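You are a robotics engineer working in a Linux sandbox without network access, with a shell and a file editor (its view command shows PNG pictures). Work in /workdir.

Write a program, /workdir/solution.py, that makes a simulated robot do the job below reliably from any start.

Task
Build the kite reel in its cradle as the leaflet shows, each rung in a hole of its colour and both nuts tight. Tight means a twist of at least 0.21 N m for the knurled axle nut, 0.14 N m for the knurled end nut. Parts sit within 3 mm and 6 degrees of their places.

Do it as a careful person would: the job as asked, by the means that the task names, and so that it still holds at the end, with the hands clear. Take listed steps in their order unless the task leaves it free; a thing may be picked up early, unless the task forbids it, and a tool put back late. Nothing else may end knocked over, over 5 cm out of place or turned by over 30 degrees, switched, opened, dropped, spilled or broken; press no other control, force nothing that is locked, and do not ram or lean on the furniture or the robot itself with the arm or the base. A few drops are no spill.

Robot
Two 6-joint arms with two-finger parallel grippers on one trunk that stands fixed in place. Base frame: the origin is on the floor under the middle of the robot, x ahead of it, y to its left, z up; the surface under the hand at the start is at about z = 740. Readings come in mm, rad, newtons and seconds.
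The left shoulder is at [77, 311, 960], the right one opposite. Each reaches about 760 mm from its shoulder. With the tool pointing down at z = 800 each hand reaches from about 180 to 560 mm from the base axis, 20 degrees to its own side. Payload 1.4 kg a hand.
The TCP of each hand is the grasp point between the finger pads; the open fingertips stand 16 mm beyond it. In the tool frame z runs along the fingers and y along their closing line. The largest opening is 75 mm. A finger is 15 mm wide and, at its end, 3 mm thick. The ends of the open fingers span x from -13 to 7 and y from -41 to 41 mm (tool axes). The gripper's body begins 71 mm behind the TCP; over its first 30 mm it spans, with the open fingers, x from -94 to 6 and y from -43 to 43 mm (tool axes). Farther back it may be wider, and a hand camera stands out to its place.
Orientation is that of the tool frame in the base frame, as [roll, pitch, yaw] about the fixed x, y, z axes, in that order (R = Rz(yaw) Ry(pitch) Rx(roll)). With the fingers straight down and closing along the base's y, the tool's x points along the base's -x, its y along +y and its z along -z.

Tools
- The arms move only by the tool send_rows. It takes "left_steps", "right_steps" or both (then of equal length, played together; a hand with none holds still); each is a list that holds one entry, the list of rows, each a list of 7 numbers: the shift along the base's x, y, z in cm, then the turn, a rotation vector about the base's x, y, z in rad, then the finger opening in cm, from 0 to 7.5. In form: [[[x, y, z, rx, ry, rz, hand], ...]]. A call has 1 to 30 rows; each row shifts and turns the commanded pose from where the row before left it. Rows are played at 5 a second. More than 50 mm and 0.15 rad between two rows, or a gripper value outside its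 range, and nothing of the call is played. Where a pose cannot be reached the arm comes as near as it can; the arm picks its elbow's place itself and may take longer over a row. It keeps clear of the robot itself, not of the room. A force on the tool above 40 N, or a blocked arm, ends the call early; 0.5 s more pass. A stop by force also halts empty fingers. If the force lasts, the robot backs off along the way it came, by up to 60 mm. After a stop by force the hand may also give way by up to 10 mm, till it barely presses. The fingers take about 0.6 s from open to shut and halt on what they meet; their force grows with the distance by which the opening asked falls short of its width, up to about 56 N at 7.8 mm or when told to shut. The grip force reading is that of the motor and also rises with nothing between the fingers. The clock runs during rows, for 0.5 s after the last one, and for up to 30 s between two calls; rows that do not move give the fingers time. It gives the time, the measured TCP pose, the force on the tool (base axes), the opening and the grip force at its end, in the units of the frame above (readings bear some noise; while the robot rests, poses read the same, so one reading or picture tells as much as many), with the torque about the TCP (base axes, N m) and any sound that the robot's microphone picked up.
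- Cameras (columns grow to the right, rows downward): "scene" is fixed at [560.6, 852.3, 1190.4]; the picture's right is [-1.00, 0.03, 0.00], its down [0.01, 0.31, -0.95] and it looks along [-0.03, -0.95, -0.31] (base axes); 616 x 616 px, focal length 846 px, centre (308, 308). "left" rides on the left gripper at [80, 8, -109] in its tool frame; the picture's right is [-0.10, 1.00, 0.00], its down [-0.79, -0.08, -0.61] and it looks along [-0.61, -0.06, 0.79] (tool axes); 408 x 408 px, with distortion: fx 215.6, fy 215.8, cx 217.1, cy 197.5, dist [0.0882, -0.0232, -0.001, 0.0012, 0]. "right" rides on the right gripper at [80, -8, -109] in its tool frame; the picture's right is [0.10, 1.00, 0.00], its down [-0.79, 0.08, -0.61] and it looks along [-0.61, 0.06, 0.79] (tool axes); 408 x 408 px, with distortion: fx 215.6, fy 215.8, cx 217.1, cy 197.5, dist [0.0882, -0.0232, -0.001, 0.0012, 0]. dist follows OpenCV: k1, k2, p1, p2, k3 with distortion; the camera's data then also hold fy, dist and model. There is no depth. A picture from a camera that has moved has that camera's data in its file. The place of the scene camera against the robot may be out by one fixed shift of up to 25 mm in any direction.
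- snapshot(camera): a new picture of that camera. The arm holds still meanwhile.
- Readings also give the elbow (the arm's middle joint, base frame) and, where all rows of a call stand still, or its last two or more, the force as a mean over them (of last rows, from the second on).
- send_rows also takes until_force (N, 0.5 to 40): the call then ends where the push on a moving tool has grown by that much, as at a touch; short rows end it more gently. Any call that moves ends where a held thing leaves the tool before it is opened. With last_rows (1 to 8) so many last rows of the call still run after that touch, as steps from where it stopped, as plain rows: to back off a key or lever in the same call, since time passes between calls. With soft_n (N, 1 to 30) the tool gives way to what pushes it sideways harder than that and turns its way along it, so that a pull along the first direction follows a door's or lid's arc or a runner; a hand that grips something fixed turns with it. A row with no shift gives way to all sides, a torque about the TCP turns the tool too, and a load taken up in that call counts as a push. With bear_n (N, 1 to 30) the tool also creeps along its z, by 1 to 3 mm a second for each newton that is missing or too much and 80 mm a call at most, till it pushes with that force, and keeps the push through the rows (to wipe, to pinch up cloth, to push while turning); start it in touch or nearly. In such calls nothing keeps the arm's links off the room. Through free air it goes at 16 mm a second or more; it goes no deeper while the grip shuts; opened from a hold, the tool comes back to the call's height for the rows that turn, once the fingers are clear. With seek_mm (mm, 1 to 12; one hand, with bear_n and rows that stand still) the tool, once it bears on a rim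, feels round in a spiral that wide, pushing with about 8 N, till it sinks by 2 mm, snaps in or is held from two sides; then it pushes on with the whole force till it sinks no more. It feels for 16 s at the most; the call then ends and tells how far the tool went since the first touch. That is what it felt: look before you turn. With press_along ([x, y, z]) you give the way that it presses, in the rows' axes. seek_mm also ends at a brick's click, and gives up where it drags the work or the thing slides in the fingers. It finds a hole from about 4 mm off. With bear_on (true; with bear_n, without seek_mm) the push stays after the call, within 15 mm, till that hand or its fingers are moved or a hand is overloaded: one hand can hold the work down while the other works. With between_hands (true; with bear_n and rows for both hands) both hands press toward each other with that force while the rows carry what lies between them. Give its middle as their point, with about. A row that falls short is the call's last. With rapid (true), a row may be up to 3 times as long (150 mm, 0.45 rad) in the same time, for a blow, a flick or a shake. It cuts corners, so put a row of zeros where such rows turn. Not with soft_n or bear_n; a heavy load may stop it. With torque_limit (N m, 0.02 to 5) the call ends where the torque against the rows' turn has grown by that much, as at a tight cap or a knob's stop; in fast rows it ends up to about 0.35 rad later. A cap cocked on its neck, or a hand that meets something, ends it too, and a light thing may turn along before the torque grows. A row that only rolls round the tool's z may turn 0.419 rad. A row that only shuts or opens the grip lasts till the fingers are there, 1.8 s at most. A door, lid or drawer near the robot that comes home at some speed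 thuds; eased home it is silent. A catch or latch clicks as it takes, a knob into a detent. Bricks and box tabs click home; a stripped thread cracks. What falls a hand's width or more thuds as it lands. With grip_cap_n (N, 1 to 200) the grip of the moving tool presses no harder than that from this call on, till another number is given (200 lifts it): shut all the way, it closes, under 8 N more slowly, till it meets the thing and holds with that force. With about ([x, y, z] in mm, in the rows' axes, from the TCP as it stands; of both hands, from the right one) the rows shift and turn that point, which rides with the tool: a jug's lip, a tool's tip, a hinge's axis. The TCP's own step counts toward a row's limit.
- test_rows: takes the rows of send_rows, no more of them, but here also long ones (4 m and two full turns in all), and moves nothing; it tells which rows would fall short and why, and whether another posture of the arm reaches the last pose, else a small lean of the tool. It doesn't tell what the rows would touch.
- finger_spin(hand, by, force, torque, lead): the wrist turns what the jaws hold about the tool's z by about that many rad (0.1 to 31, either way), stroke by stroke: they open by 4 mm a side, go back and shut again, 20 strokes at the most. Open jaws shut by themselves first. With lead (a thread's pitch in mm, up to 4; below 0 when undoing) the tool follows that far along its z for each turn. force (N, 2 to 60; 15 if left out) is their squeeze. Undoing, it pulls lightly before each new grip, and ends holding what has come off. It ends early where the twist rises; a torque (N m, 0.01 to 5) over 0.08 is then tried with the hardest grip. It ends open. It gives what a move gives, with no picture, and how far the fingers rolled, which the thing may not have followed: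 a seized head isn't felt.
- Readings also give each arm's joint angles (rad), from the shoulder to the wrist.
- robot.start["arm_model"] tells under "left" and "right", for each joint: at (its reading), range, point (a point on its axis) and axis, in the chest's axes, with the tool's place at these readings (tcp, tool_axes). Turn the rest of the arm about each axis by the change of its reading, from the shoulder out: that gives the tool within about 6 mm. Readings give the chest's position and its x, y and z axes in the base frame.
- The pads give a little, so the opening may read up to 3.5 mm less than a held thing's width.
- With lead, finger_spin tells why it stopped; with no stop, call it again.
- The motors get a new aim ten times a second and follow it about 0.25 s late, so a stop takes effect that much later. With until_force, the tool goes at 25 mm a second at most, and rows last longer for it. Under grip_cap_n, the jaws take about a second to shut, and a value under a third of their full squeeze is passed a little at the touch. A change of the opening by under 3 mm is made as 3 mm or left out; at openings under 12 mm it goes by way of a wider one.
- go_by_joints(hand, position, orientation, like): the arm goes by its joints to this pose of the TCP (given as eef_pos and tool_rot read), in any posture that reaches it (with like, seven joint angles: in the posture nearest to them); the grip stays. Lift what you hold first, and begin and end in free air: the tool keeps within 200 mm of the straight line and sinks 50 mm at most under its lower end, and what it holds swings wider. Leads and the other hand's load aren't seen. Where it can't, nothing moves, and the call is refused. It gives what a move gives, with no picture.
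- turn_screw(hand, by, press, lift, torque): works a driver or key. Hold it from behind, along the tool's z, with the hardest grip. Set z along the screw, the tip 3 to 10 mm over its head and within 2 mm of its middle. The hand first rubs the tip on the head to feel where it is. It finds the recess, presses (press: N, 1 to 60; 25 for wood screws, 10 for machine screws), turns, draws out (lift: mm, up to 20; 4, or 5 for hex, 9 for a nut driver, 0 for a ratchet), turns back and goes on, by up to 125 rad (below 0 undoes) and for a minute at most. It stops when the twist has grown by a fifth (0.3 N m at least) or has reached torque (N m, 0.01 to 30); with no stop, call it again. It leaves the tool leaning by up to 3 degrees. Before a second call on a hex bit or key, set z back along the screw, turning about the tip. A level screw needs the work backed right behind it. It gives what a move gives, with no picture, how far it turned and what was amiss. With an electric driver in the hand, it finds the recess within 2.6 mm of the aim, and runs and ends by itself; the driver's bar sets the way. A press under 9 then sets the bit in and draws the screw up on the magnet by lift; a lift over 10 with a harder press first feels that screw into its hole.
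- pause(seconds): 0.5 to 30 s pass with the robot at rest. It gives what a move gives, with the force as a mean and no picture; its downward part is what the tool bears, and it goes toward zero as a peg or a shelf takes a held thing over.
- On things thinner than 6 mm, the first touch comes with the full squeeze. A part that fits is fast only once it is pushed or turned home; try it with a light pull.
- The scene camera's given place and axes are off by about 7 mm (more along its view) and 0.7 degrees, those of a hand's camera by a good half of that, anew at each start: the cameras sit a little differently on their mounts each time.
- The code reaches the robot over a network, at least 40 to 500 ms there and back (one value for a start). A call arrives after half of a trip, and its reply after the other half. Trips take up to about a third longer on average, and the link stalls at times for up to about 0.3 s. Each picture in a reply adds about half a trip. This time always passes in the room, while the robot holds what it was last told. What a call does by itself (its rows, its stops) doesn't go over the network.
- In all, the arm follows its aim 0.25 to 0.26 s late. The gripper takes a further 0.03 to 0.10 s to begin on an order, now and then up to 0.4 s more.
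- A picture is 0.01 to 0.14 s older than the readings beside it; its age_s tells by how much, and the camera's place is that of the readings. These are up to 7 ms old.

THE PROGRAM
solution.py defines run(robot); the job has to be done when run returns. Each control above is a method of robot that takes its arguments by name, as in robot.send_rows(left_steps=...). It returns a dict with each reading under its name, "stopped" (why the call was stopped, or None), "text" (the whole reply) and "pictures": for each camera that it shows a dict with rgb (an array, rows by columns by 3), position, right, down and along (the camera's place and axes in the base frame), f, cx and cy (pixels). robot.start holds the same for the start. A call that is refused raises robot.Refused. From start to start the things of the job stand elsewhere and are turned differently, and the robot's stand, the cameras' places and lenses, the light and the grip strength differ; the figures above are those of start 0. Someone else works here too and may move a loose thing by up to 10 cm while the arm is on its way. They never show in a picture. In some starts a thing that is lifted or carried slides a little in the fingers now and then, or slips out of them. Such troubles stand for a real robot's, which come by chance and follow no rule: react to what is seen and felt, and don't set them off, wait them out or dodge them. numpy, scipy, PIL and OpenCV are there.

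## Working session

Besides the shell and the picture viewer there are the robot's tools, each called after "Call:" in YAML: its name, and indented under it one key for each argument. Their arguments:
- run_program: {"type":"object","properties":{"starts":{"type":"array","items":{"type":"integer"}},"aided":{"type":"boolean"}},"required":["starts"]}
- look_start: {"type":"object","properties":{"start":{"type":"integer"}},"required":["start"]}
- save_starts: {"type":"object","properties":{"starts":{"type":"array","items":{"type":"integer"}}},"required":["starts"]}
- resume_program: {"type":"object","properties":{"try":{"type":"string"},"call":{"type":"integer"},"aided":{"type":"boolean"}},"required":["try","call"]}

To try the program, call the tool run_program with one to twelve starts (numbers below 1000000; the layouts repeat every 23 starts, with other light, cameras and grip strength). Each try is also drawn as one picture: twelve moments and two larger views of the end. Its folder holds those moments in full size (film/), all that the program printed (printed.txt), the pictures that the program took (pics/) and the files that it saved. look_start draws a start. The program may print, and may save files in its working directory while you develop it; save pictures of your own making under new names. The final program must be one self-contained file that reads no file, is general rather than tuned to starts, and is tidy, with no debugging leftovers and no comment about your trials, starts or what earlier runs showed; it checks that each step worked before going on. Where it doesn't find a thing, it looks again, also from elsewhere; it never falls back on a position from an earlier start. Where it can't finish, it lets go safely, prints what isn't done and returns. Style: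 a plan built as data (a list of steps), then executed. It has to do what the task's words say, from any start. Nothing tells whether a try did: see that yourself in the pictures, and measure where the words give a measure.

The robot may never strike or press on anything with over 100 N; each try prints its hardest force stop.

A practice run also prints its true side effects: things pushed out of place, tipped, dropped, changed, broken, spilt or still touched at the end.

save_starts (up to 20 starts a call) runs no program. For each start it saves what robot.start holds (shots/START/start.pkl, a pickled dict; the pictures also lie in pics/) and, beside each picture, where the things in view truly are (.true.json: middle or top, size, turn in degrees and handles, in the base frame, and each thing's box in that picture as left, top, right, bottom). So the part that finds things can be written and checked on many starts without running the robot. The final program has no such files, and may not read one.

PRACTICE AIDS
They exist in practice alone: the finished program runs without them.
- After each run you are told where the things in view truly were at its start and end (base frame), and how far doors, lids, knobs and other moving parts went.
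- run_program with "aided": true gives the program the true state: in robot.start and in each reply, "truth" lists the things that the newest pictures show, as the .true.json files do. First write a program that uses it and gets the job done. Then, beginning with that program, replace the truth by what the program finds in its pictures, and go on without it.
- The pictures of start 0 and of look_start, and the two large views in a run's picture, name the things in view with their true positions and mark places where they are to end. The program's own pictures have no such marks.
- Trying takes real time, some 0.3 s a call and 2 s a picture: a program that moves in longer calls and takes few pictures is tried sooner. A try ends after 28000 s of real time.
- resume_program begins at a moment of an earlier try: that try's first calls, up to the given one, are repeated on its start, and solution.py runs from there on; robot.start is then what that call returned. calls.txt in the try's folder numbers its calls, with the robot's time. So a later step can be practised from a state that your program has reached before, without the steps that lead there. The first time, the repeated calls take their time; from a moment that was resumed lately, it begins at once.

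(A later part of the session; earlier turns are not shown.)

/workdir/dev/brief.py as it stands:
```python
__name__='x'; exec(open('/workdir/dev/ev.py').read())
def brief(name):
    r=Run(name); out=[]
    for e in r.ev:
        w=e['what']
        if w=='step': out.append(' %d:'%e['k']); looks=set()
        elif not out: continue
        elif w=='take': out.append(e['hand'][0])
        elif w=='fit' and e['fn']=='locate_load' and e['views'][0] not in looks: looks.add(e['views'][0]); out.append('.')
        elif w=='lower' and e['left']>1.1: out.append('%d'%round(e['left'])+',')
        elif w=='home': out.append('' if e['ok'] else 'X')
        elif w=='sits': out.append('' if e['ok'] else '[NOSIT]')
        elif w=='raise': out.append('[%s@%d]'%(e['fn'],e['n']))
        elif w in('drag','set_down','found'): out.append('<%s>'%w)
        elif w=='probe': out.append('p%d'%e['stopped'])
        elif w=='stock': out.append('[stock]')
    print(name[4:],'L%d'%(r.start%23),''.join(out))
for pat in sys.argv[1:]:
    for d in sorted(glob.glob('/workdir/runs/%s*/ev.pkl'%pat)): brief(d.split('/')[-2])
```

Call:
run_program:
  starts: [92,93,94,95,96,98,99,102,103,106,109,112]
  aided: true

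```text
start 92: the program ran to its end; ended at 1838 s after 833 calls; force stops 0; side effects: none; picture: runs/028_start92/film.png
truly, at the start (base frame, mm): red rung middle [578.0, 227.0, 782.0], turned -127.0 degrees; green rung middle [552.0, 193.0, 782.0], turned -127.0 degrees; red rung middle [501.0, 126.0, 782.0], turned -127.0 degrees; green rung middle [565.0, 131.0, 782.0], turned -127.0 degrees; red rung middle [591.0, 164.0, 782.0], turned -127.0 degrees; green rung middle [527.0, 160.0, 782.0], turned -127.0 degrees; red rung middle [540.0, 97.0, 782.0], turned -127.0 degrees; green rung middle [616.0, 198.0, 782.0], turned -127.0 degrees; top cheek middle [408.0, -342.0, 752.0], turned -118.0 degrees; hub tube middle [687.0, 112.0, 765.0], turned 105.0 degrees; steel washer middle [362.0, -144.0, 757.0], turned -139.0 degrees; finger guard middle [707.0, -87.0, 757.0], turned -150.0 degrees; rubber sleeve middle [543.0, -237.0, 775.0], turned 120.0 degrees; nylon washer middle [287.0, -209.0, 757.0], turned -139.0 degrees; knurled axle nut middle [414.0, 20.0, 747.0], turned -8.0 degrees; knurled end nut middle [426.0, -178.0, 749.0], turned -27.0 degrees
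truly, at the end (base frame, mm): green rung middle [508.0, -137.0, 817.0], turned -150.0 degrees; red rung middle [547.0, -49.0, 817.0], turned -156.0 degrees; green rung middle [510.0, -33.0, 817.0], turned -174.0 degrees; red rung middle [473.0, -47.0, 817.0], turned -131.0 degrees; green rung middle [561.0, -86.0, 817.0], turned -178.0 degrees; green rung middle [457.0, -84.0, 817.0], turned -154.0 degrees; top cheek middle [509.0, -85.0, 853.0], turned -91.0 degrees; hub tube middle [509.0, -84.0, 817.0], turned 49.0 degrees; steel washer middle [509.0, -85.0, 867.0], turned -92.0 degrees; finger guard middle [509.0, -84.0, 885.0], turned -158.0 degrees; rubber sleeve middle [509.0, -85.0, 923.0], turned 139.0 degrees; nylon washer middle [509.0, -85.0, 960.0], turned -134.0 degrees; knurled axle nut middle [509.0, -85.0, 876.0], turned -44.0 degrees; knurled end nut middle [509.0, -85.0, 973.0], turned -39.0 degrees; nut board middle [306.0, -192.0, 747.0], turned -139.0 degrees; crank cheek middle [509.0, -85.0, 863.0], turned -136.0 degrees
Backing off, as the steel washer has swung in the fingers.
Could not fit the nylon washer yet: the left arm was held back by its reach or by the other arm.
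Could not fit the nylon washer yet: the left arm was held back by its reach or by the other arm.
Could not fit the nylon washer yet: the left arm was held back by its reach or by the other arm.
The reel is built.
calls 833 cpu 179 last step 17

start 93: the program ran to its end; ended at 1951 s after 785 calls; force stops 0; side effects: none; picture: runs/028_start93/film.png
truly, at the start (base frame, mm): red rung middle [487.0, 267.0, 782.0], turned -84.0 degrees; green rung middle [492.0, 225.0, 782.0], turned -84.0 degrees; red rung middle [501.0, 141.0, 782.0], turned -84.0 degrees; green rung middle [544.0, 188.0, 782.0], turned -84.0 degrees; red rung middle [539.0, 230.0, 782.0], turned -84.0 degrees; green rung middle [496.0, 183.0, 782.0], turned -84.0 degrees; red rung middle [548.0, 146.0, 782.0], turned -84.0 degrees; green rung middle [535.0, 272.0, 782.0], turned -84.0 degrees; top cheek middle [729.0, -206.0, 752.0], turned -176.0 degrees; hub tube middle [522.0, 349.0, 765.0], turned -115.0 degrees; steel washer middle [559.0, -148.0, 757.0], turned -106.0 degrees; finger guard middle [702.0, 149.0, 757.0], turned -79.0 degrees; rubber sleeve middle [622.0, 340.0, 775.0], turned 38.0 degrees; nylon washer middle [531.0, -244.0, 757.0], turned -106.0 degrees; knurled axle nut middle [741.0, -347.0, 747.0], turned -50.0 degrees; knurled end nut middle [452.0, -10.0, 749.0], turned -11.0 degrees
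truly, at the end (base frame, mm): green rung middle [583.0, -35.0, 817.0], turned -97.0 degrees; green rung middle [656.0, -37.0, 817.0], turned -85.0 degrees; red rung middle [619.0, -51.0, 817.0], turned -92.0 degrees; top cheek middle [621.0, 1.0, 853.0], turned 178.0 degrees; hub tube middle [621.0, 0.0, 817.0], turned -167.0 degrees; steel washer middle [621.0, 1.0, 867.0], turned -92.0 degrees; finger guard middle [620.0, 1.0, 885.0], turned -68.0 degrees; rubber sleeve middle [621.0, 1.0, 923.0], turned -3.0 degrees; nylon washer middle [621.0, 1.0, 960.0], turned -107.0 degrees; knurled end nut middle [621.0, 0.0, 973.0], turned -12.0 degrees; end cap middle [512.0, 414.0, 759.0], turned -90.0 degrees; end cap middle [512.0, 458.0, 759.0], turned -90.0 degrees; end cap middle [512.0, 502.0, 759.0], turned -90.0 degrees; spacer tube middle [568.0, 414.0, 778.0], turned -90.0 degrees; end cap middle [512.0, 546.0, 759.0], turned -90.0 degrees; spacer tube middle [568.0, 458.0, 778.0], turned -90.0 degrees
Looking for it, as the axle nut slipped out of the fingers.
Could not fit the axle nut yet: the axle nut does not sit in its place.
The reel is built.
calls 785 cpu 164 last step 17

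start 94: the program ran to its end; ended at 2117 s after 889 calls; force stops 0; side effects: none; picture: runs/028_start94/film.png
truly, at the start (base frame, mm): red rung middle [511.0, 163.0, 782.0], turned -116.0 degrees; green rung middle [493.0, 125.0, 782.0], turned -116.0 degrees; red rung middle [456.0, 50.0, 782.0], turned -116.0 degrees; green rung middle [518.0, 66.0, 782.0], turned -116.0 degrees; red rung middle [536.0, 104.0, 782.0], turned -116.0 degrees; green rung middle [475.0, 87.0, 782.0], turned -116.0 degrees; red rung middle [499.0, 29.0, 782.0], turned -116.0 degrees; green rung middle [555.0, 142.0, 782.0], turned -116.0 degrees; top cheek middle [694.0, -330.0, 752.0], turned -103.0 degrees; hub tube middle [617.0, 225.0, 765.0], turned -86.0 degrees; steel washer middle [510.0, -257.0, 757.0], turned -81.0 degrees; finger guard middle [753.0, 61.0, 757.0], turned -82.0 degrees; rubber sleeve middle [750.0, -96.0, 775.0], turned 3.0 degrees; nylon washer middle [526.0, -356.0, 757.0], turned -81.0 degrees; knurled axle nut middle [452.0, -87.0, 747.0], turned 14.0 degrees; knurled end nut middle [478.0, -172.0, 749.0], turned -62.0 degrees
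truly, at the end (base frame, mm): red rung middle [619.0, -152.0, 817.0], turned -147.0 degrees; green rung middle [657.0, -138.0, 817.0], turned -115.0 degrees; green rung middle [585.0, -62.0, 817.0], turned -137.0 degrees; red rung middle [569.0, -99.0, 817.0], turned -156.0 degrees; green rung middle [583.0, -136.0, 817.0], turned -136.0 degrees; top cheek middle [621.0, -100.0, 853.0], turned -46.0 degrees; hub tube middle [621.0, -100.0, 817.0], turned -130.0 degrees; steel washer middle [621.0, -100.0, 867.0], turned -67.0 degrees; finger guard middle [620.0, -100.0, 885.0], turned -45.0 degrees; rubber sleeve middle [620.0, -100.0, 923.0], turned -92.0 degrees; nylon washer middle [620.0, -100.0, 960.0], turned -24.0 degrees; knurled axle nut middle [621.0, -100.0, 876.0], turned -8.0 degrees; knurled end nut middle [621.0, -100.0, 973.0], turned -66.0 degrees; nut board middle [522.0, -331.0, 747.0], turned -81.0 degrees
Could not gather the far parts yet: the right arm was held back by its reach or by the other arm.
Backing off, as the nylon washer has swung in the fingers.
The reel is built.
calls 889 cpu 227 last step 17

start 95: the simulator could not run this start; take another

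start 96: the simulator could not run this start; take another

start 98: the program ran to its end; ended at 2067 s after 776 calls; force stops 0; side effects: none; picture: runs/028_start98/film.png
truly, at the start (base frame, mm): red rung middle [465.0, 157.0, 782.0], turned -83.0 degrees; green rung middle [470.0, 115.0, 782.0], turned -83.0 degrees; red rung middle [480.0, 32.0, 782.0], turned -83.0 degrees; green rung middle [523.0, 79.0, 782.0], turned -83.0 degrees; red rung middle [518.0, 121.0, 782.0], turned -83.0 degrees; green rung middle [475.0, 73.0, 782.0], turned -83.0 degrees; red rung middle [528.0, 37.0, 782.0], turned -83.0 degrees; green rung middle [513.0, 162.0, 782.0], turned -83.0 degrees; top cheek middle [673.0, -378.0, 752.0], turned -8.0 degrees; hub tube middle [700.0, -16.0, 765.0], turned -28.0 degrees; steel washer middle [489.0, -286.0, 757.0], turned -87.0 degrees; finger guard middle [632.0, 39.0, 757.0], turned -90.0 degrees; rubber sleeve middle [422.0, -197.0, 775.0], turned 167.0 degrees; nylon washer middle [495.0, -386.0, 757.0], turned -87.0 degrees; knurled axle nut middle [451.0, -331.0, 752.0], turned 103.0 degrees; knurled end nut middle [398.0, -265.0, 749.0], turned -154.0 degrees
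truly, at the end (base frame, mm): red rung middle [622.0, -150.0, 817.0], turned -39.0 degrees; green rung middle [533.0, -185.0, 817.0], turned -111.0 degrees; red rung middle [519.0, -148.0, 817.0], turned -122.0 degrees; green rung middle [607.0, -187.0, 817.0], turned -72.0 degrees; red rung middle [570.0, -201.0, 817.0], turned -103.0 degrees; top cheek middle [571.0, -149.0, 853.0], turned 44.0 degrees; hub tube middle [570.0, -149.0, 817.0], turned -2.0 degrees; steel washer middle [571.0, -149.0, 867.0], turned -71.0 degrees; finger guard middle [570.0, -149.0, 885.0], turned -108.0 degrees; rubber sleeve middle [570.0, -150.0, 923.0], turned 166.0 degrees; nylon washer middle [570.0, -149.0, 960.0], turned -74.0 degrees; knurled axle nut middle [571.0, -149.0, 876.0], turned 94.0 degrees; knurled end nut middle [571.0, -149.0, 973.0], turned -136.0 degrees; nut board middle [494.0, -361.0, 747.0], turned -87.0 degrees; parts board middle [490.0, 330.0, 752.0], turned -90.0 degrees; spacer tube middle [518.0, 264.0, 778.0], turned -90.0 degrees
Could not tighten the axle nut yet: the right arm was stopped in row 17 (right hand): the held thing left the tool.
The reel is built.
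calls 776 cpu 170 last step 17

start 99: the program ran to its end; ended at 1679 s after 684 calls; force stops 0; side effects: none; picture: runs/028_start99/film.png
truly, at the start (base frame, mm): red rung middle [454.0, 353.0, 782.0], turned -102.0 degrees; green rung middle [445.0, 312.0, 782.0], turned -102.0 degrees; red rung middle [427.0, 230.0, 782.0], turned -102.0 degrees; green rung middle [483.0, 261.0, 782.0], turned -102.0 degrees; red rung middle [492.0, 302.0, 782.0], turned -102.0 degrees; green rung middle [436.0, 271.0, 782.0], turned -102.0 degrees; red rung middle [474.0, 220.0, 782.0], turned -102.0 degrees; green rung middle [501.0, 343.0, 782.0], turned -102.0 degrees; top cheek middle [681.0, -154.0, 752.0], turned -98.0 degrees; hub tube middle [712.0, 125.0, 765.0], turned 72.0 degrees; steel washer middle [481.0, -115.0, 757.0], turned -93.0 degrees; finger guard middle [625.0, 255.0, 757.0], turned -91.0 degrees; rubber sleeve middle [758.0, 342.0, 775.0], turned -146.0 degrees; nylon washer middle [477.0, -215.0, 757.0], turned -93.0 degrees; knurled axle nut middle [561.0, -264.0, 747.0], turned -16.0 degrees; knurled end nut middle [377.0, -191.0, 749.0], turned 109.0 degrees
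truly, at the end (base frame, mm): green rung middle [534.0, 13.0, 817.0], turned -132.0 degrees; red rung middle [519.0, 50.0, 817.0], turned -131.0 degrees; green rung middle [607.0, 13.0, 817.0], turned -103.0 degrees; red rung middle [570.0, -2.0, 817.0], turned -124.0 degrees; top cheek middle [571.0, 50.0, 853.0], turned -91.0 degrees; hub tube middle [570.0, 50.0, 817.0], turned 63.0 degrees; steel washer middle [571.0, 50.0, 867.0], turned -70.0 degrees; finger guard middle [570.0, 49.0, 885.0], turned -61.0 degrees; rubber sleeve middle [570.0, 49.0, 923.0], turned 149.0 degrees; nylon washer middle [570.0, 50.0, 960.0], turned -65.0 degrees; knurled axle nut middle [570.0, 50.0, 876.0], turned -5.0 degrees; knurled end nut middle [570.0, 50.0, 973.0], turned 148.0 degrees; end cap middle [462.0, 464.0, 759.0], turned -90.0 degrees; end cap middle [462.0, 508.0, 759.0], turned -90.0 degrees; spacer tube middle [518.0, 464.0, 778.0], turned -90.0 degrees; rung stand middle [463.0, 286.0, 748.0], turned -103.0 degrees
The reel is built.
calls 684 cpu 188 last step 17

start 102: the program ran to its end; ended at 1680 s after 697 calls; force stops 0; side effects: none; picture: runs/028_start102/film.png
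truly, at the start (base frame, mm): red rung middle [475.0, 263.0, 782.0], turned -80.0 degrees; green rung middle [482.0, 221.0, 782.0], turned -80.0 degrees; red rung middle [496.0, 138.0, 782.0], turned -80.0 degrees; green rung middle [537.0, 188.0, 782.0], turned -80.0 degrees; red rung middle [530.0, 229.0, 782.0], turned -80.0 degrees; green rung middle [489.0, 180.0, 782.0], turned -80.0 degrees; red rung middle [544.0, 146.0, 782.0], turned -80.0 degrees; green rung middle [523.0, 271.0, 782.0], turned -80.0 degrees; top cheek middle [707.0, -251.0, 752.0], turned 69.0 degrees; hub tube middle [768.0, 139.0, 765.0], turned 67.0 degrees; steel washer middle [550.0, -153.0, 757.0], turned -92.0 degrees; finger guard middle [653.0, 154.0, 757.0], turned -106.0 degrees; rubber sleeve middle [615.0, 344.0, 775.0], turned -55.0 degrees; nylon washer middle [546.0, -253.0, 757.0], turned -92.0 degrees; knurled axle nut middle [453.0, -213.0, 747.0], turned 102.0 degrees; knurled end nut middle [575.0, -289.0, 757.0], turned -81.0 degrees
truly, at the end (base frame, mm): red rung middle [620.0, -51.0, 817.0], turned -105.0 degrees; green rung middle [657.0, -36.0, 817.0], turned -53.0 degrees; red rung middle [569.0, 1.0, 817.0], turned -91.0 degrees; green rung middle [583.0, -36.0, 817.0], turned -114.0 degrees; top cheek middle [621.0, 1.0, 853.0], turned 44.0 degrees; hub tube middle [620.0, 1.0, 817.0], turned 49.0 degrees; steel washer middle [621.0, 1.0, 867.0], turned -76.0 degrees; finger guard middle [620.0, 1.0, 885.0], turned -82.0 degrees; rubber sleeve middle [620.0, 1.0, 923.0], turned -99.0 degrees; nylon washer middle [621.0, 1.0, 960.0], turned -62.0 degrees; knurled axle nut middle [620.0, 1.0, 876.0], turned 114.0 degrees; knurled end nut middle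 [620.0, 1.0, 973.0], turned -56.0 degrees; end cap middle [512.0, 414.0, 759.0], turned -90.0 degrees; end cap middle [512.0, 458.0, 759.0], turned -90.0 degrees; end cap middle [512.0, 502.0, 759.0], turned -90.0 degrees; spacer tube middle [568.0, 414.0, 778.0], turned -90.0 degrees
The reel is built.
calls 697 cpu 164 last step 17

start 103: the program ran to its end; ended at 2082 s after 942 calls; force stops 0; side effects: none; picture: runs/028_start103/film.png
truly, at the start (base frame, mm): red rung middle [549.0, 361.0, 782.0], turned -111.0 degrees; green rung middle [535.0, 321.0, 782.0], turned -111.0 degrees; red rung middle [505.0, 243.0, 782.0], turned -111.0 degrees; green rung middle [565.0, 265.0, 782.0], turned -111.0 degrees; red rung middle [580.0, 304.0, 782.0], turned -111.0 degrees; green rung middle [520.0, 282.0, 782.0], turned -111.0 degrees; red rung middle [550.0, 226.0, 782.0], turned -111.0 degrees; green rung middle [594.0, 344.0, 782.0], turned -111.0 degrees; top cheek middle [709.0, -192.0, 752.0], turned 87.0 degrees; hub tube middle [721.0, 265.0, 773.0], turned -96.0 degrees; steel washer middle [526.0, -82.0, 757.0], turned -104.0 degrees; finger guard middle [740.0, 197.0, 757.0], turned -91.0 degrees; rubber sleeve middle [471.0, 93.0, 775.0], turned -117.0 degrees; nylon washer middle [502.0, -179.0, 757.0], turned -104.0 degrees; knurled axle nut middle [749.0, -50.0, 747.0], turned 48.0 degrees; knurled end nut middle [468.0, -136.0, 755.0], turned -66.0 degrees
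truly, at the end (base frame, mm): green rung middle [656.0, 13.0, 817.0], turned -89.0 degrees; red rung middle [569.0, 52.0, 817.0], turned -141.0 degrees; red rung middle [619.0, -1.0, 817.0], turned -98.0 degrees; green rung middle [583.0, 15.0, 817.0], turned -120.0 degrees; top cheek middle [621.0, 51.0, 853.0], turned 88.0 degrees; hub tube middle [620.0, 51.0, 817.0], turned -154.0 degrees; steel washer middle [621.0, 50.0, 867.0], turned -76.0 degrees; finger guard middle [620.0, 51.0, 885.0], turned -115.0 degrees; rubber sleeve middle [621.0, 51.0, 923.0], turned -108.0 degrees; nylon washer middle [621.0, 51.0, 960.0], turned -48.0 degrees; knurled axle nut middle [621.0, 51.0, 876.0], turned 8.0 degrees; knurled end nut middle [621.0, 51.0, 973.0], turned -5.0 degrees; spacer tube middle [568.0, 464.0, 778.0], turned -90.0 degrees; spacer tube middle [568.0, 508.0, 778.0], turned -90.0 degrees; rung stand middle [549.0, 292.0, 748.0], turned -111.0 degrees; parts board middle [540.0, 530.0, 752.0], turned -90.0 degrees
Backing off, as the left arm did not arrive.
Backing off, as the right arm cannot reach that far.
Could not fit the axle nut yet: the axle nut cannot be seated from this grip.
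Could not tighten the axle nut yet: the axle nut is not on the axle.
The reel is built.
calls 942 cpu 182 last step 17

start 106: the program ran to its end; ended at 886 s after 407 calls; force stops 0; side effects: none; picture: runs/028_start106/film.png
truly, at the start (base frame, mm): red rung middle [474.0, 264.0, 782.0], turned -85.0 degrees; green rung middle [478.0, 222.0, 782.0], turned -85.0 degrees; red rung middle [485.0, 139.0, 782.0], turned -85.0 degrees; green rung middle [529.0, 185.0, 782.0], turned -85.0 degrees; red rung middle [525.0, 227.0, 782.0], turned -85.0 degrees; green rung middle [481.0, 181.0, 782.0], turned -85.0 degrees; red rung middle [533.0, 143.0, 782.0], turned -85.0 degrees; green rung middle [521.0, 269.0, 782.0], turned -85.0 degrees; top cheek middle [695.0, -236.0, 752.0], turned 178.0 degrees; hub tube middle [663.0, 344.0, 765.0], turned 169.0 degrees; steel washer middle [483.0, -121.0, 757.0], turned -80.0 degrees; finger guard middle [771.0, 157.0, 757.0], turned -63.0 degrees; rubber sleeve middle [745.0, -107.0, 775.0], turned 46.0 degrees; nylon washer middle [500.0, -219.0, 757.0], turned -80.0 degrees; knurled axle nut middle [595.0, -119.0, 747.0], turned -16.0 degrees; knurled end nut middle [540.0, -293.0, 755.0], turned -89.0 degrees
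truly, at the end (base frame, mm): red rung middle [672.0, 0.0, 817.0], turned -144.0 degrees; green rung middle [657.0, 37.0, 817.0], turned -125.0 degrees; red rung middle [619.0, -51.0, 817.0], turned -107.0 degrees; green rung middle [487.0, 201.0, 764.0], turned -117.0 degrees; red rung middle [621.0, 53.0, 817.0], turned -112.0 degrees; green rung middle [656.0, -36.0, 817.0], turned -45.0 degrees; red rung middle [533.0, 143.0, 782.0], turned -85.0 degrees; green rung middle [583.0, -36.0, 817.0], turned -114.0 degrees; top cheek middle [695.0, -236.0, 752.0], turned 178.0 degrees; hub tube middle [620.0, 0.0, 817.0], turned 82.0 degrees; steel washer middle [483.0, -121.0, 757.0], turned -80.0 degrees; finger guard middle [771.0, 157.0, 757.0], turned -63.0 degrees; rubber sleeve middle [745.0, -107.0, 775.0], turned 46.0 degrees; nylon washer middle [500.0, -219.0, 757.0], turned -80.0 degrees; knurled axle nut middle [595.0, -119.0, 747.0], turned -16.0 degrees; knurled end nut middle [540.0, -293.0, 755.0], turned -89.0 degrees
Looking for it, as the green rung slipped out of the fingers.
Could not fit the green rung in hole 7 yet: the green rung does not sit in its place.
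Could not fit the green rung in hole 7 yet: no arm can bring the green rung to its place.
Could not fit the green rung in hole 7 yet: no arm can bring the green rung to its place.
Could not fit the green rung in hole 7 yet: no arm can bring the green rung to its place.
Could not fit the green rung in hole 7 yet: no arm can bring the green rung to its place.
Stopped: 5 tries to fit the green rung in hole 7 failed. Not done: fit the green rung in hole 7; fit the red rung in hole 0; fit the top cheek; fit the steel washer; fit the axle nut; tighten the axle nut; fit the finger guard; fit the rubber sleeve; fit the nylon washer; fit the end nut; tighten the end nut.
calls 407 cpu 154 last step 7

start 109: the program ran to its end; ended at 1152 s after 515 calls; force stops 0; side effects: none; picture: runs/028_start109/film.png
truly, at the start (base frame, mm): red rung middle [503.0, 191.0, 782.0], turned -101.0 degrees; green rung middle [495.0, 150.0, 782.0], turned -101.0 degrees; red rung middle [480.0, 67.0, 782.0], turned -101.0 degrees; green rung middle [535.0, 100.0, 782.0], turned -101.0 degrees; red rung middle [543.0, 141.0, 782.0], turned -101.0 degrees; green rung middle [488.0, 109.0, 782.0], turned -101.0 degrees; red rung middle [527.0, 59.0, 782.0], turned -101.0 degrees; green rung middle [550.0, 182.0, 782.0], turned -101.0 degrees; top cheek middle [704.0, -313.0, 752.0], turned 164.0 degrees; hub tube middle [625.0, 91.0, 765.0], turned -101.0 degrees; steel washer middle [509.0, -265.0, 757.0], turned -100.0 degrees; finger guard middle [751.0, 50.0, 757.0], turned -65.0 degrees; rubber sleeve middle [622.0, 26.0, 775.0], turned -11.0 degrees; nylon washer middle [492.0, -364.0, 757.0], turned -100.0 degrees; knurled axle nut middle [764.0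, -73.0, 747.0], turned -103.0 degrees; knurled end nut middle [466.0, -179.0, 749.0], turned -16.0 degrees
truly, at the end (base frame, mm): red rung middle [620.0, -152.0, 817.0], turned -133.0 degrees; green rung middle [658.0, -63.0, 817.0], turned -131.0 degrees; green rung middle [584.0, -63.0, 817.0], turned -115.0 degrees; red rung middle [568.0, -99.0, 817.0], turned -130.0 degrees; red rung middle [621.0, -48.0, 817.0], turned -149.0 degrees; green rung middle [584.0, -136.0, 817.0], turned -127.0 degrees; top cheek middle [621.0, -100.0, 853.0], turned 180.0 degrees; hub tube middle [620.0, -100.0, 817.0], turned -119.0 degrees; steel washer middle [621.0, -100.0, 867.0], turned -91.0 degrees; finger guard middle [751.0, 50.0, 757.0], turned -65.0 degrees; rubber sleeve middle [622.0, 26.0, 775.0], turned -11.0 degrees; nylon washer middle [492.0, -364.0, 757.0], turned -100.0 degrees; knurled axle nut middle [764.0, -73.0, 747.0], turned -103.0 degrees; knurled end nut middle [466.0, -179.0, 749.0], turned -16.0 degrees; end cap middle [512.0, 402.0, 759.0], turned -90.0 degrees; end cap middle [512.0, 358.0, 759.0], turned -90.0 degrees
Could not fit the axle nut yet: no arm can bring the axle nut to its place.
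Could not fit the axle nut yet: no arm can bring the axle nut to its place.
Could not fit the axle nut yet: no arm can bring the axle nut to its place.
Could not fit the axle nut yet: no arm can bring the axle nut to its place.
Could not fit the axle nut yet: no arm can bring the axle nut to its place.
Stopped: 5 tries to fit the axle nut failed. Not done: fit the axle nut; tighten the axle nut; fit the finger guard; fit the rubber sleeve; fit the nylon washer; fit the end nut; tighten the end nut.
calls 515 cpu 270 last step 11

start 112: the program ran to its end; ended at 2330 s after 1009 calls; force stops 1, the hardest at 42 N; side effects: none; picture: runs/028_start112/film.png
truly, at the start (base frame, mm): red rung middle [539.0, 275.0, 782.0], turned -96.0 degrees; green rung middle [534.0, 233.0, 782.0], turned -96.0 degrees; red rung middle [525.0, 150.0, 782.0], turned -96.0 degrees; green rung middle [577.0, 186.0, 782.0], turned -96.0 degrees; red rung middle [582.0, 228.0, 782.0], turned -96.0 degrees; green rung middle [530.0, 192.0, 782.0], turned -96.0 degrees; red rung middle [573.0, 145.0, 782.0], turned -96.0 degrees; green rung middle [587.0, 270.0, 782.0], turned -96.0 degrees; top cheek middle [680.0, -216.0, 752.0], turned 96.0 degrees; hub tube middle [669.0, 213.0, 765.0], turned -9.0 degrees; steel washer middle [544.0, -128.0, 757.0], turned -97.0 degrees; finger guard middle [795.0, 166.0, 757.0], turned -77.0 degrees; rubber sleeve middle [467.0, 165.0, 775.0], turned 2.0 degrees; nylon washer middle [533.0, -227.0, 757.0], turned -97.0 degrees; knurled axle nut middle [454.0, -242.0, 747.0], turned -65.0 degrees; knurled end nut middle [500.0, -304.0, 755.0], turned 80.0 degrees
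truly, at the end (base frame, mm): red rung middle [671.0, 1.0, 817.0], turned -82.0 degrees; green rung middle [581.0, 35.0, 817.0], turned -111.0 degrees; red rung middle [567.0, -2.0, 817.0], turned -109.0 degrees; green rung middle [657.0, -36.0, 817.0], turned -80.0 degrees; red rung middle [621.0, -53.0, 817.0], turned -113.0 degrees; green rung middle [584.0, -38.0, 817.0], turned -116.0 degrees; top cheek middle [619.0, -1.0, 853.0], turned 92.0 degrees; hub tube middle [619.0, 0.0, 817.0], turned 22.0 degrees; steel washer middle [620.0, 0.0, 867.0], turned -75.0 degrees; finger guard middle [619.0, 0.0, 885.0], turned -39.0 degrees; rubber sleeve middle [619.0, 0.0, 923.0], turned -18.0 degrees; nylon washer middle [620.0, 0.0, 960.0], turned -67.0 degrees; knurled axle nut middle [619.0, -1.0, 876.0], turned -59.0 degrees; knurled end nut middle [619.0, -1.0, 973.0], turned -172.0 degrees; end cap middle [512.0, 414.0, 759.0], turned -90.0 degrees; end cap middle [512.0, 458.0, 759.0], turned -90.0 degrees
Could not fit the finger guard yet: the left arm was stopped in row 2 (left hand): the force on the tool passed its limit at 42 N (the readings are from after the stop).
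Backing off, as the end nut does not show in the fingers.
Backing off, as the end nut does not show in the fingers.
Backing off, as the end nut does not show in the fingers.
Could not fit the end nut yet: the end nut cannot be seated from this grip.
The reel is built.
calls 1009 cpu 181 last step 17
```

```bash
cd /workdir; cp -r src /tmp/src_028; python dev/brief.py 028 | cut -c1-420; sed -n 30,200p dev/ev.py
```

```text
start102 L10  -1: 0:l. 1:l.5,. 2:r.5,. 3:l.9,7,. 4:r.4,. 5:l.. 6:l.4,. 7:l.5,. 8:r.. 9:r.7, 10:r. 11:l. 12:p0 13:l.. 14:l. 15:r. 16:r.. 17:p0
start103 L11  -1:r<drag><found><set_down><found> 0:l.115,101,88,85,84,X88,87,84,X90,90,88,X87,87,85,X88,88,87,X89,88,87,X.114,87,85,67,50,36,23,9,3,2, 1:l..4,. 2:l.4,. 3:l.4,. 4:l.. 5:l..3,. 6:l.. 7:l.3,1,. 8:l.. 9:r[watch@471][insert@471].130,35,8,3, 10:l.. 11:r..[insert@565][put@567]<set_down>[stock]r.. 12:[tighten@639][stock]p0 13:l.. 14:l..3, 15:l..[NOSIT] 16:l..4,. 17:p0
start106 L14  -1: 0:l.. 1:l.. 2:r.3,. 3:l.5,. 4:r.. 5:l.. 6:l.3,. 7:l[insert@295][put@295][NOSIT][stock][stock][stock][stock]
start109 L17  -1: 0:r.80, 1:r.. 2:l.. 3:r.4,. 4:r.4,. 5:r..6,. 6:r.. 7:l.. 8:r.. 9:r. 10:r.. 11:[stock][stock][stock][stock]
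start112 L20  -1:<drag><found><drag><found> 0:l.131,115,99,87,85,69,55,42,28,15,3,4,4,X4,2,4,X5,6,7,X8,4,4,X18,21,9,12,14,X29,20,23,26,X.86,51,20,2,3, 1:r.. 2:r..4,. 3:l.. 4:r.. 5:l... 6:l.4,. 7:l.. 8:l.5,. 9:r.16, 10:l.. 11:r. 12:p0 13:[take@653][stock]<drag><found>l<set_down><found>l. 14:r.2, 15:r.11,10,9,X..10,10, 16:r..[is_home@850][insert@850].[insert@857].[insert@864][put@865]<set_down>[stock]l... 17:p0
start92 L0  -1: 0:l.85,51,19,5,2, 1:l.5,. 2:l.4,. 3:r... 4:r..4,. 5:r.4,. 6:r.7,4,. 7:l.5,. 8:l... 9:r. 10:r.[insert@428].. 11:r. 12:p0 13:r.. 14:r. 15:[take@613][stock][take@645][stock][take@676][stock]l.. 16:l... 17:p0
start93 L1  -1: 0:l.180,130,96,86,81,63,15,3, 1:r.. 2:r.. 3:l.. 4:r.. 5:l.5,. 6:r.. 7:l.5,5,. 8:l.5,4,. 9:r.37,35,7, 10:r..9,5, 11:r[insert@440][put@440][NOSIT][stock]r..3, 12:p0 13:l.3, 14:l.. 15:r..12,14,12,X.7, 16:r.. 17:p0
start94 L2  -1:<drag><found><drag><found><drag><found>l<set_down>[find_again@136][bring_near@136][stock]r<set_down><found> 0:l. 1:r.4,3,. 2:l.7,6,. 3:r.. 4:r.. 5:r.4,. 6:r.5,5,. 7:l.5,. 8:r.3,. 9:r.37,3, 10:r.. 11:r.3,2, 12:p0 13:r.. 14:r.81,1, 15:r.12,10,10,X.[insert@740].11,11,11,X..11,10, 16:r.2,.X.3,2,. 17:p0
start98 L6  -1:r<set_down><found> 0:r..177,130,85,81,47,32,18,5,1, 1:r.. 2:r..5,. 3:l.3,. 4:r.4,. 5:r..5,. 6:r.. 7:r.. 8:r.. 9:r. 10:r. 11:r. 12:p0[tighten@522][stock] 13:r..2, 14:r.83,2, 15:r.10,10, 16:r... 17:p0
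start99 L7  -1: 0:l. 1:l.. 2:r..5,. 3:l.. 4:r.. 5:l.4,. 6:l.6,4,. 7:l.. 8:l.4,. 9:r.. 10:l.. 11:r. 12:p0 13:l. 14:l.. 15:l.8,7, 16:l... 17:p0
    def tool(s,n,h):
        while h+'_eef_pos' not in s.log[n][2]: n-=1
        r=s.log[n][2]; T=shift(r[h+'_eef_pos']); T[:3,:3]=Rotation.from_euler('xyz',r[h+'_tool_rot']).as_matrix(); m=s.model[h]; return m.tool(m.true_joints(T))
    def crops(s,e,half=60,size=300,subjects=None):
        S=subjects or s.subjects(e,True); ims=[]
        for n in e['views']:
            v=s.view(n); marks=[(v.project(carry(u.pose,Trace(v,u.drums,u.pose,[*u.screens,*(b for o in S if o is not u for b in o.solids)]).points)),c) for u,c in zip(S,[(255,0,255),(0,255,255)])]
            ims.append(crop(v,v.project(place(S[0].pose)-[0,0,10]),half,marks,size,'%s %d'%(s.name[9:],n)))
        return ims
_SRC=open('/workdir/src/35_fit.py').read(); exec(_SRC[_SRC.index('def fit_poses'):]+"\n    for (i,k,trace),pixels in zip(traces,outlines(x)): vars(subjects[i]).setdefault('drawn',{})[k]=(pixels,trace.weight/(1+(trace.misfit(pixels)/0.9)**4))\n")
def drawn_crops(views,S,half=36,size=200,label=''):
    ims=[]
    for k,v in enumerate(views):
        marks=[]
        for u,c in zip(S,[(255,0,255),(0,255,255)]):
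            if k in u.__dict__.get('drawn',{}): P,w=u.drawn[k]; marks+=[(P[w>0.4],c),(P[w<=0.4],(255,255,0))]
        ims.append(crop(v,v.project(place(S[0].pose)-[0,0,6]),half,marks,size,label+' %d'%v.n))
    return ims
def crop(v,centre,half,marks=(),size=300,label='',gamma=0.75):
    c=np.round(centre).astype(int); k=size/(2*half)
    im=Image.fromarray(v.rgb).crop((c[0]-half,c[1]-half,c[0]+half,c[1]+half)).resize((size,size),Image.BICUBIC).point(lambda x:int(255*(x/255)**gamma)); d=ImageDraw.Draw(im)
    for P,col in marks:
        for p in (np.reshape(P,(-1,2))+0.5-c+half)*k: d.rectangle([p[0]-.5,p[1]-.5,p[0]+.5,p[1]+.5],fill=col)
    d.text((2,2),label,fill=(255,255,0)); return im
def sheet(ims,cols,out='/tmp/m.png'):
    w,h=ims[0].size; S=Image.new('RGB',(w*cols,h*((len(ims)+cols-1)//cols)))
    for i,m in enumerate(ims): S.paste(m,(w*(i%cols),h*(i//cols)))
    S.save(out)
def f1(v): return '('+','.join('%.1f'%x for x in v)+')'
def show(r,k0=0,k1=99,detail=True):
    k=-1; line=''
    for e in r.ev:
        w=e['what']
        if w=='step':
            k=e['k']
            if line: print(line)
            line='%d@%d %s:'%(k,e['n'],e['name'].replace('fit the ','')) if k0<=k<=k1 else ''
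        if not k0<=k<=k1: continue
        if w=='fit':
            u=e['subjects'][0]; t=r.truth(e['views'],u['name'],place(u['pose']))
            if e['fn'] in('line_up','locate_load'):
                m=e['subjects'][1]; loc=place(inverse(m['pose'])@u['pose']@shift(0,0,-KN[u['name']].height/2))[:2]
                tgt=HOLES[norm(HOLES[:,:2]-loc,axis=1).argmin(),:2] if m['name']=='rings' else 0
                line+=' L%.2f/%.2f m%.1f t%.0f'%(u['score'],m['score'],norm(loc-tgt),np.degrees(tilt_of(u['pose'])))+('/%d'%t['tilt'] if t else '')+(' e'+f1(place(u['pose'])-t['at']) if t and detail else '')
            else: line+=' %s%.2f'%(e['fn'][0].upper(),u['score'])+(f1(place(u['pose'])-t['at']) if t and detail else '')+(' dz%.1f t%.0f'%(u['pose'][2,3]-u['before'][2,3],np.degrees(tilt_of(u['pose']))) if e['fn']=='sits' else '')
        elif w=='take': line+=' |%s gap%.1f|'%(e['hand'][0],e['gap'])
        elif w=='lower': line+=' v%.1f'%e['left']
        elif w=='home': line+=' HOME' if e['ok'] else ' nothome'
        elif w=='sits': line+='' if e['ok'] else ' NOTSIT'
        elif w=='work_in': line+=' W%.1f'%e['left']
        elif w=='raise': line+=' !!%s@%d:%s'%(e['fn'],e['n'],e['text'][:70])
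        elif w=='text': line+=' TEXT@%d[%s]'%(e['n'],' '.join(l for l in e['text'].split('\n') if 'ound' in l or 'icrophone' in l or 'stopped' in l)[:110])
        elif w=='stock': line+=' STOCK@%d%s'%(e['n'],e['missing'])
        elif w in('set_down','drag'): line+=' %s@%d'%(w.upper(),e['n'])
    if line: print(line)
if __name__=='__main__':
    a=sys.argv; show(Run(a[1]),int(a[2]) if len(a)>2 else 0,int(a[3]) if len(a)>3 else 99,len(a)<=4)
```

```bash
cd /workdir; python dev/ev.py 028_start103 -1 0; python dev/ev.py 028_start103 9 12; echo; python dev/ev.py 028_start112 -1 0;  python dev/ev.py 028_start112 13 16; echo; python dev/ev.py 028_start106 7 7
```

```text
 STOCK@67[]
-1@67 gather the far parts: R0.60(-1.2,-0.8,0.8) R0.59(-0.8,-0.7,0.9) |r gap26.0| R0.34(0.3,-0.1,-0.5) DRAG@84 v-1.2 SET_DOWN@96
0@104 hub tube: R0.49(5.1,5.0,-5.7) R0.63(1.0,3.3,-2.7) R0.70(0.8,2.4,-1.6) |l gap21.2| L0.63/0.68 m2.6 t1/1 e(-1.8,1.1,0.0) v115.3 v101.3 v87.7 v85.2 v83.6 W83.6 nothome v87.7 v86.8 v83.7 W83.7 nothome v89.8 v89.7 v88.0 W88.0 nothome v87.0 v86.6 v84.7 W84.7 nothome v87.6 v88.3 v87.2 W87.2 nothome v88.7 v88.2 v87.4 W87.4 nothome L0.66/0.67 m1.8 t1/1 e(-2.3,-0.5,-0.4) v113.8 v86.8 v85.2 v66.7 v50.3 v35.5 v22.8 v9.1 v3.4 v2.3 W2.3 HOME S0.57(0.8,-1.0,-1.4) dz-2.1 t0
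9@457 top cheek: R0.73(-0.6,-0.2,-1.3) R0.42(-0.9,-0.7,-0.8) |r gap30.1| !!watch@471:Stopped('the left arm did not arrive') !!insert@471:Stopped('the left arm did not arrive') L0.48/0.71 m1.6 t0/0 e(-1.1,-0.7,-0.2) L0.47/0.71 m1.6 t1/0 e(-1.1,-0.7,-0.2) L0.38/0.69 m1.8 t0/0 e(-0.2,0.0,4.1) L0.35/0.76 m1.7 t1/0 e(-1.1,-0.5,-7.6) L0.49/0.71 m1.6 t0/0 e(-0.7,-0.4,-0.2) L0.12/0.56 m7.8 t13/0 e(-4.7,-2.5,1.7) L0.13/0.58 m4.6 t11/0 e(-0.8,-0.5,-1.7) L0.08/0.53 m6.9 t29/0 e(-1.7,-0.9,1.3) L0.07/0.27 m11.0 t28/0 e(1.1,0.7,3.1) L0.16/0.62 m2.1 t13/0 e(-0.3,-0.1,-7.0) L0.13/0.56 m4.7 t14/0 e(-0.4,-0.2,-2.1) L0.11/0.57 m5.8 t27/0 e(-1.3,-0.6,-2.6) L0.08/0.33 m14.7 t27/0 e(1.7,0.8,-4.6) v130.3 v35.0 v8.3 v3.0 v0.0 W0.0 HOME S0.64(-1.8,0.8,1.7) dz1.0 t0
10@506 steel washer: R0.60(-3.2,-1.8,0.4) R0.66(-3.3,-2.0,1.7) |l gap27.1| L0.43/0.79 m4.2 t1/1 e(-8.2,4.4,3.6) L0.63/0.77 m4.3 t3/1 e(-1.3,1.1,-2.1) L0.16/0.76 m1.2 t1/1 e(-5.8,3.2,9.8) L0.39/0.79 m2.8 t1/1 e(-3.3,1.9,-7.3) L0.55/0.76 m5.9 t4/1 e(1.3,-0.3,1.4) L0.49/0.77 m2.3 t10/1 e(-5.8,3.3,2.5) L0.26/0.78 m0.9 t17/1 e(-6.2,3.2,3.0) L0.35/0.76 m0.9 t30/1 e(-3.5,1.9,2.5) L0.24/0.77 m4.0 t31/1 e(-2.5,1.7,4.0) L0.50/0.77 m1.4 t14/1 e(-5.4,3.0,-1.4) L0.37/0.78 m4.6 t10/1 e(-2.0,1.1,-2.1) L0.47/0.79 m6.2 t25/1 e(-8.4,4.6,-2.4) L0.28/0.76 m0.5 t32/1 e(-5.6,3.1,-0.7) L0.68/0.79 m0.8 t1/2 e(-0.3,0.1,-1.7) v-1.8 W-1.8 HOME S0.51(-0.8,0.5,0.5) dz0.5 t1
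11@543 axle nut: R0.60(1.7,2.4,-0.0) R0.68(3.5,3.3,0.1) R0.68(3.6,3.2,0.6) |r gap28.3| L0.59/0.82 m6.4 t2/2 e(0.4,-0.2,1.8) L0.53/0.83 m0.3 t4/1 e(-0.7,-1.0,-1.1) !!insert@565:Trouble('the right arm cannot reach that far') !!put@567:Trouble('the axle nut cannot be seated from this grip') v-0.3 SET_DOWN@575 STOCK@603[] R0.55(1.0,2.4,-0.0) R0.57(1.2,1.9,-0.3) |r gap28.5| L0.56/0.80 m3.1 t1/1 e(1.1,0.9,0.6) L0.53/0.81 m0.5 t2/0 e(0.6,0.7,0.9) v0.7 W0.7 HOME S0.47(-1.5,1.4,1.7) dz1.7 t2
12@636 tighten the axle nut: R0.22(1.7,0.4,-3.2) !!tighten@639:Lost('the axle nut is not on the axle') STOCK@668[] R0.35(-1.5,-0.3,-2.2) R0.52(-1.1,-0.1,-0.7) TEXT@723[stopped in row 7 (left hand): the torque grew by the amount asked; the commanded pose is now the measured one] TEXT@725[stopped in row 12 (left hand): the torque grew by the amount asked; the commanded pose is now the measured one] TEXT@727[stopped in row 3 (left hand): the torque grew by the amount asked; the commanded pose is now the measured one] S0.43(-2.5,-0.9,-0.6) dz-0.6 t0

 STOCK@70[]
-1@70 gather the far parts: R0.61(-3.8,-2.4,-1.6) DRAG@76 R0.85(-0.4,4.0,1.4) DRAG@90
0@97 hub tube: R0.57(-0.8,1.2,-2.0) R0.50(-0.4,0.8,-1.7) |l gap21.4| L0.53/0.71 m1.9 t2/1 e(1.0,1.8,-0.5) v130.5 v114.9 v99.5 v87.4 v85.5 v68.6 v54.7 v42.0 v27.6 v15.3 v3.4 v4.2 v3.6 W3.6 nothome v3.8 v2.2 v3.8 W3.8 nothome v5.4 v5.5 v6.9 W6.9 nothome v7.7 v4.0 v4.2 W4.2 nothome v17.9 v20.9 v8.8 v11.9 v14.5 W14.5 nothome v29.3 v19.9 v23.1 v25.9 W25.9 nothome L0.51/0.71 m1.3 t0/1 e(0.4,0.1,-1.2) L0.55/0.70 m1.3 t0/1 e(0.3,0.1,-1.4) L0.50/0.72 m1.3 t0/1 e(0.4,0.1,-1.0) L0.28/0.72 m1.3 t0/1 e(0.4,-0.0,-11.7) L0.52/0.71 m1.3 t1/1 e(1.0,-0.2,-1.2) L0.30/0.71 m3.6 t11/1 e(1.6,-0.4,-1.4) L0.45/0.71 m1.6 t4/1 e(-0.5,0.5,-0.9) L0.21/0.70 m7.3 t26/1 e(3.6,-1.4,-0.8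) L0.27/0.70 m7.0 t25/1 e(-2.1,1.2,-0.8) L0.35/0.70 m2.8 t8/1 e(1.1,-0.3,-1.7) L0.47/0.71 m1.5 t4/1 e(-0.2,0.3,-1.0) L0.22/0.71 m7.3 t25/1 e(3.4,-1.3,-1.2) L0.25/0.72 m7.4 t26/1 e(-1.8,1.2,-1.7) v86.0 v50.7 v20.1 v2.0 v3.2 v0.4 W0.4 HOME S0.56(-1.4,-0.9,0.1) dz-0.6 t2
13@644 finger guard: R0.74(-2.0,3.0,0.3) R0.42(-0.2,0.8,-0.3) TEXT@653[stopped in row 2 (left hand): the force on the tool passed its limit at 42 N (the readings are from after the ] !!take@653:Stopped('the left arm was stopped in row 2 (left hand): the force on t STOCK@682[] R0.74(1.6,-0.0,1.7) DRAG@688 R0.77(-2.1,1.0,-0.6) R0.57(-1.7,1.4,-2.0) |l gap50.7| v0.4 SET_DOWN@710 R0.70(0.8,1.4,-0.6) R0.48(-1.1,-0.5,-2.0) R0.39(0.3,0.8,-4.7) |l gap51.0| L0.33/0.67 m1.4 t1/0 e(0.1,1.2,-2.9) L0.31/0.67 m1.3 t1/0 e(-0.1,1.4,-3.1) L0.42/0.67 m1.3 t1/0 e(1.5,0.3,-0.7) L0.02/0.66 m3.1 t0/0 e(-1.7,2.4,-11.5) L0.38/0.68 m1.6 t4/0 e(2.0,0.1,-2.2) L0.29/0.66 m1.7 t10/0 e(0.9,0.6,-2.0) L0.12/0.70 m4.6 t11/0 e(-3.8,3.4,-5.0) L0.05/0.69 m2.7 t27/0 e(-0.7,1.8,-5.3) L0.08/0.69 m1.3 t27/0 e(-0.7,1.9,3.1) L0.16/0.65 m1.5 t12/0 e(-0.1,1.4,-4.2) L0.18/0.63 m4.4 t11/0 e(-3.7,3.5,-6.7) L0.11/0.65 m3.5 t25/0 e(-1.6,2.3,-8.5) L0.08/0.63 m2.4 t26/0 e(-2.5,2.8,-9.1) v-1.1 W-1.1 HOME S0.57(-0.6,-0.1,0.4) dz-0.1 t0
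14@752 rubber sleeve: R0.45(-1.5,-1.2,-0.1) R0.54(-0.9,-0.6,-0.9) |r gap26.5| L0.81/0.75 m1.8 t1/0 e(-0.5,0.4,-0.6) v1.7 v0.1 W0.1 HOME S0.83(-1.2,1.0,-0.7) dz-0.7 t1
15@784 nylon washer: R0.80(-3.3,0.6,-0.2) R0.84(-2.3,1.1,-2.0) |r gap20.7| L0.80/0.74 m2.0 t2/1 e(-1.6,-0.7,-0.6) v10.6 v9.9 v8.8 W8.8 nothome L0.85/0.74 m0.8 t9/8 e(-2.7,-0.6,-1.5) L0.86/0.77 m0.2 t1/1 e(-2.0,0.5,-0.7) v10.1 v10.1 v0.4 W0.4 HOME S0.74(-0.1,-0.2,-1.8) dz-1.8 t1
16@830 end nut: R0.64(2.2,2.7,-1.9) R0.69(2.4,2.8,-1.8) |r gap26.5| L0.15/0.53 m1.6 t5/9 e(-1.7,-2.8,10.1) L0.19/0.54 m0.7 t2/9 e(0.1,-1.9,5.9) L0.08/0.53 m0.2 t6/9 e(-0.7,-1.5,14.8) L0.46/0.53 m1.4 t2/9 e(0.4,-2.1,-2.3) L0.07/0.52 m11.9 t5/9 e(9.1,4.6,9.6) L0.12/0.54 m3.1 t13/9 e(-0.6,-1.9,10.7) L0.08/0.54 m6.4 t16/9 e(3.2,0.7,11.3) L0.12/0.53 m2.9 t26/9 e(1.2,-0.5,12.2) L0.06/0.54 m10.3 t31/9 e(4.5,1.5,13.3) L0.15/0.54 m0.7 t11/9 e(1.9,-0.5,9.6) L0.19/0.53 m1.1 t16/9 e(-1.1,-2.9,4.3) L0.13/0.54 m3.3 t26/9 e(0.9,-1.2,3.4) L0.30/0.53 m3.0 t29/9 e(-1.0,-3.0,2.3) v-1.8 W-1.8 L0.09/0.63 m7.4 t2/12 e(-0.3,-0.9,-13.1) L0.00/0.63 m2.6 t1/12 e(-4.7,-4.7,-23.5) L0.16/0.61 m7.1 t2/12 e(-0.9,-0.8,-8.5) L0.00/0.70 m2.7 t2/12 e(-4.8,-5.2,-25.1) L0.09/0.63 m7.8 t2/12 e(0.1,-0.8,-12.9) L0.08/0.62 m1.6 t15/12 e(-4.2,-3.5,-12.9) L0.07/0.63 m7.3 t15/12 e(-2.2,-2.2,-12.7) L0.11/0.63 m3.4 t28/12 e(-4.9,-4.0,-13.3) L0.10/0.60 m2.3 t30/12 e(-8.3,-6.6,-13.2) L0.00/0.64 m2.6 t16/12 e(-5.0,-4.7,-20.2) L0.03/0.62 m3.0 t16/12 e(-6.0,-5.4,-18.8) L0.02/0.63 m4.4 t29/12 e(-5.2,-4.8,-19.7) L0.01/0.61 m5.9 t29/12 e(-5.0,-4.6,-17.6) !!is_home@850:Trouble('the end nut does not show in the fingers') !!insert@850:Trouble('the end nut does not show in the fingers') L0.09/0.61 m4.0 t2/11 e(-0.7,-0.4,-11.4) L0.03/0.61 m6.8 t3/11 e(-10.4,-5.4,-18.0) L0.15/0.61 m5.0 t2/11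 e(-0.5,-0.0,-7.7) L0.00/0.60 m1.7 t0/11 e(-4.6,-3.0,-28.1) L0.09/0.60 m4.9 t0/11 e(0.1,-0.0,-12.2) L0.13/0.59 m1.3 t17/11 e(-2.9,-1.3,-11.8) L0.15/0.60 m8.0 t14/11 e(0.6,0.3,-10.1) L0.14/0.60 m5.6 t30/11 e(-5.2,-2.4,-12.8) L0.11/0.59 m8.4 t28/11 e(-0.8,-0.6,-12.2) L0.06/0.61 m1.4 t16/11 e(-1.9,-1.5,-17.2) L0.04/0.60 m2.3 t15/11 e(-4.6,-2.6,-15.6) L0.09/0.61 m3.9 t31/11 e(-3.2,-2.0,-15.9) L0.04/0.60 m2.8 t30/11 e(-10.2,-5.4,-16.8) !!insert@857:Trouble('the end nut does not show in the fingers') L0.11/0.60 m5.6 t0/12 e(0.7,-0.3,-12.4) L0.02/0.60 m3.6 t1/12 e(-0.5,-2.0,-17.9) L0.14/0.60 m6.1 t4/12 e(0.5,-0.2,-8.9) L0.00/0.63 m1.9 t0/12 e(-2.6,-3.9,-29.4) L0.13/0.60 m5.9 t1/12 e(1.0,0.0,-12.2) L0.10/0.59 m2.2 t14/12 e(-0.4,-1.2,-13.2) L0.11/0.60 m8.5 t11/12 e(1.5,0.5,-12.8) L0.12/0.60 m2.5 t28/12 e(-1.8,-2.4,-13.2) L0.11/0.60 m9.0 t29/12 e(-0.2,-0.8,-13.2) L0.04/0.60 m1.7 t16/12 e(-0.6,-2.0,-18.3) L0.02/0.61 m3.1 t15/12 e(-2.9,-3.7,-17.9) L0.09/0.60 m4.5 t31/12 e(-2.6,-3.6,-17.5) L0.03/0.60 m5.2 t29/12 e(-2.8,-3.5,-17.2) !!insert@864:Trouble('the end nut does not show in the fingers') !!put@865:Trouble('the end nut cannot be seated from this grip') v-1.4 SET_DOWN@870 STOCK@898[] R0.67(-2.0,-2.6,0.7) R0.56(-0.6,-0.0,1.2) R0.58(-1.0,0.8,1.3) |l gap26.5| L0.64/0.58 m3.9 t1/1 e(1.6,1.0,-0.6) L0.61/0.53 m1.3 t2/1 e(1.2,1.5,-0.4) v-0.1 W-0.1 L0.52/0.46 m0.4 t4/0 e(-0.0,1.5,0.5) HOME S0.66(-0.1,-0.3,-0.9) dz-0.9 t1

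7@284 green rung in hole 7: R0.64(-0.5,0.1,-1.1) R0.64(-0.8,0.5,-1.1) |l gap12.5| TEXT@294[stopped in row 7 (left hand): the held thing left the tool; the commanded pose is now the measured one] !!insert@295:Lost('the green rung slipped out of the fingers') !!put@295:Lost('the green rung slipped out of the fingers') S0.08(-73.6,1.1,-2.5) dz-2.5 t1 NOTSIT STOCK@329[] STOCK@355[] STOCK@381[] STOCK@407[]
```

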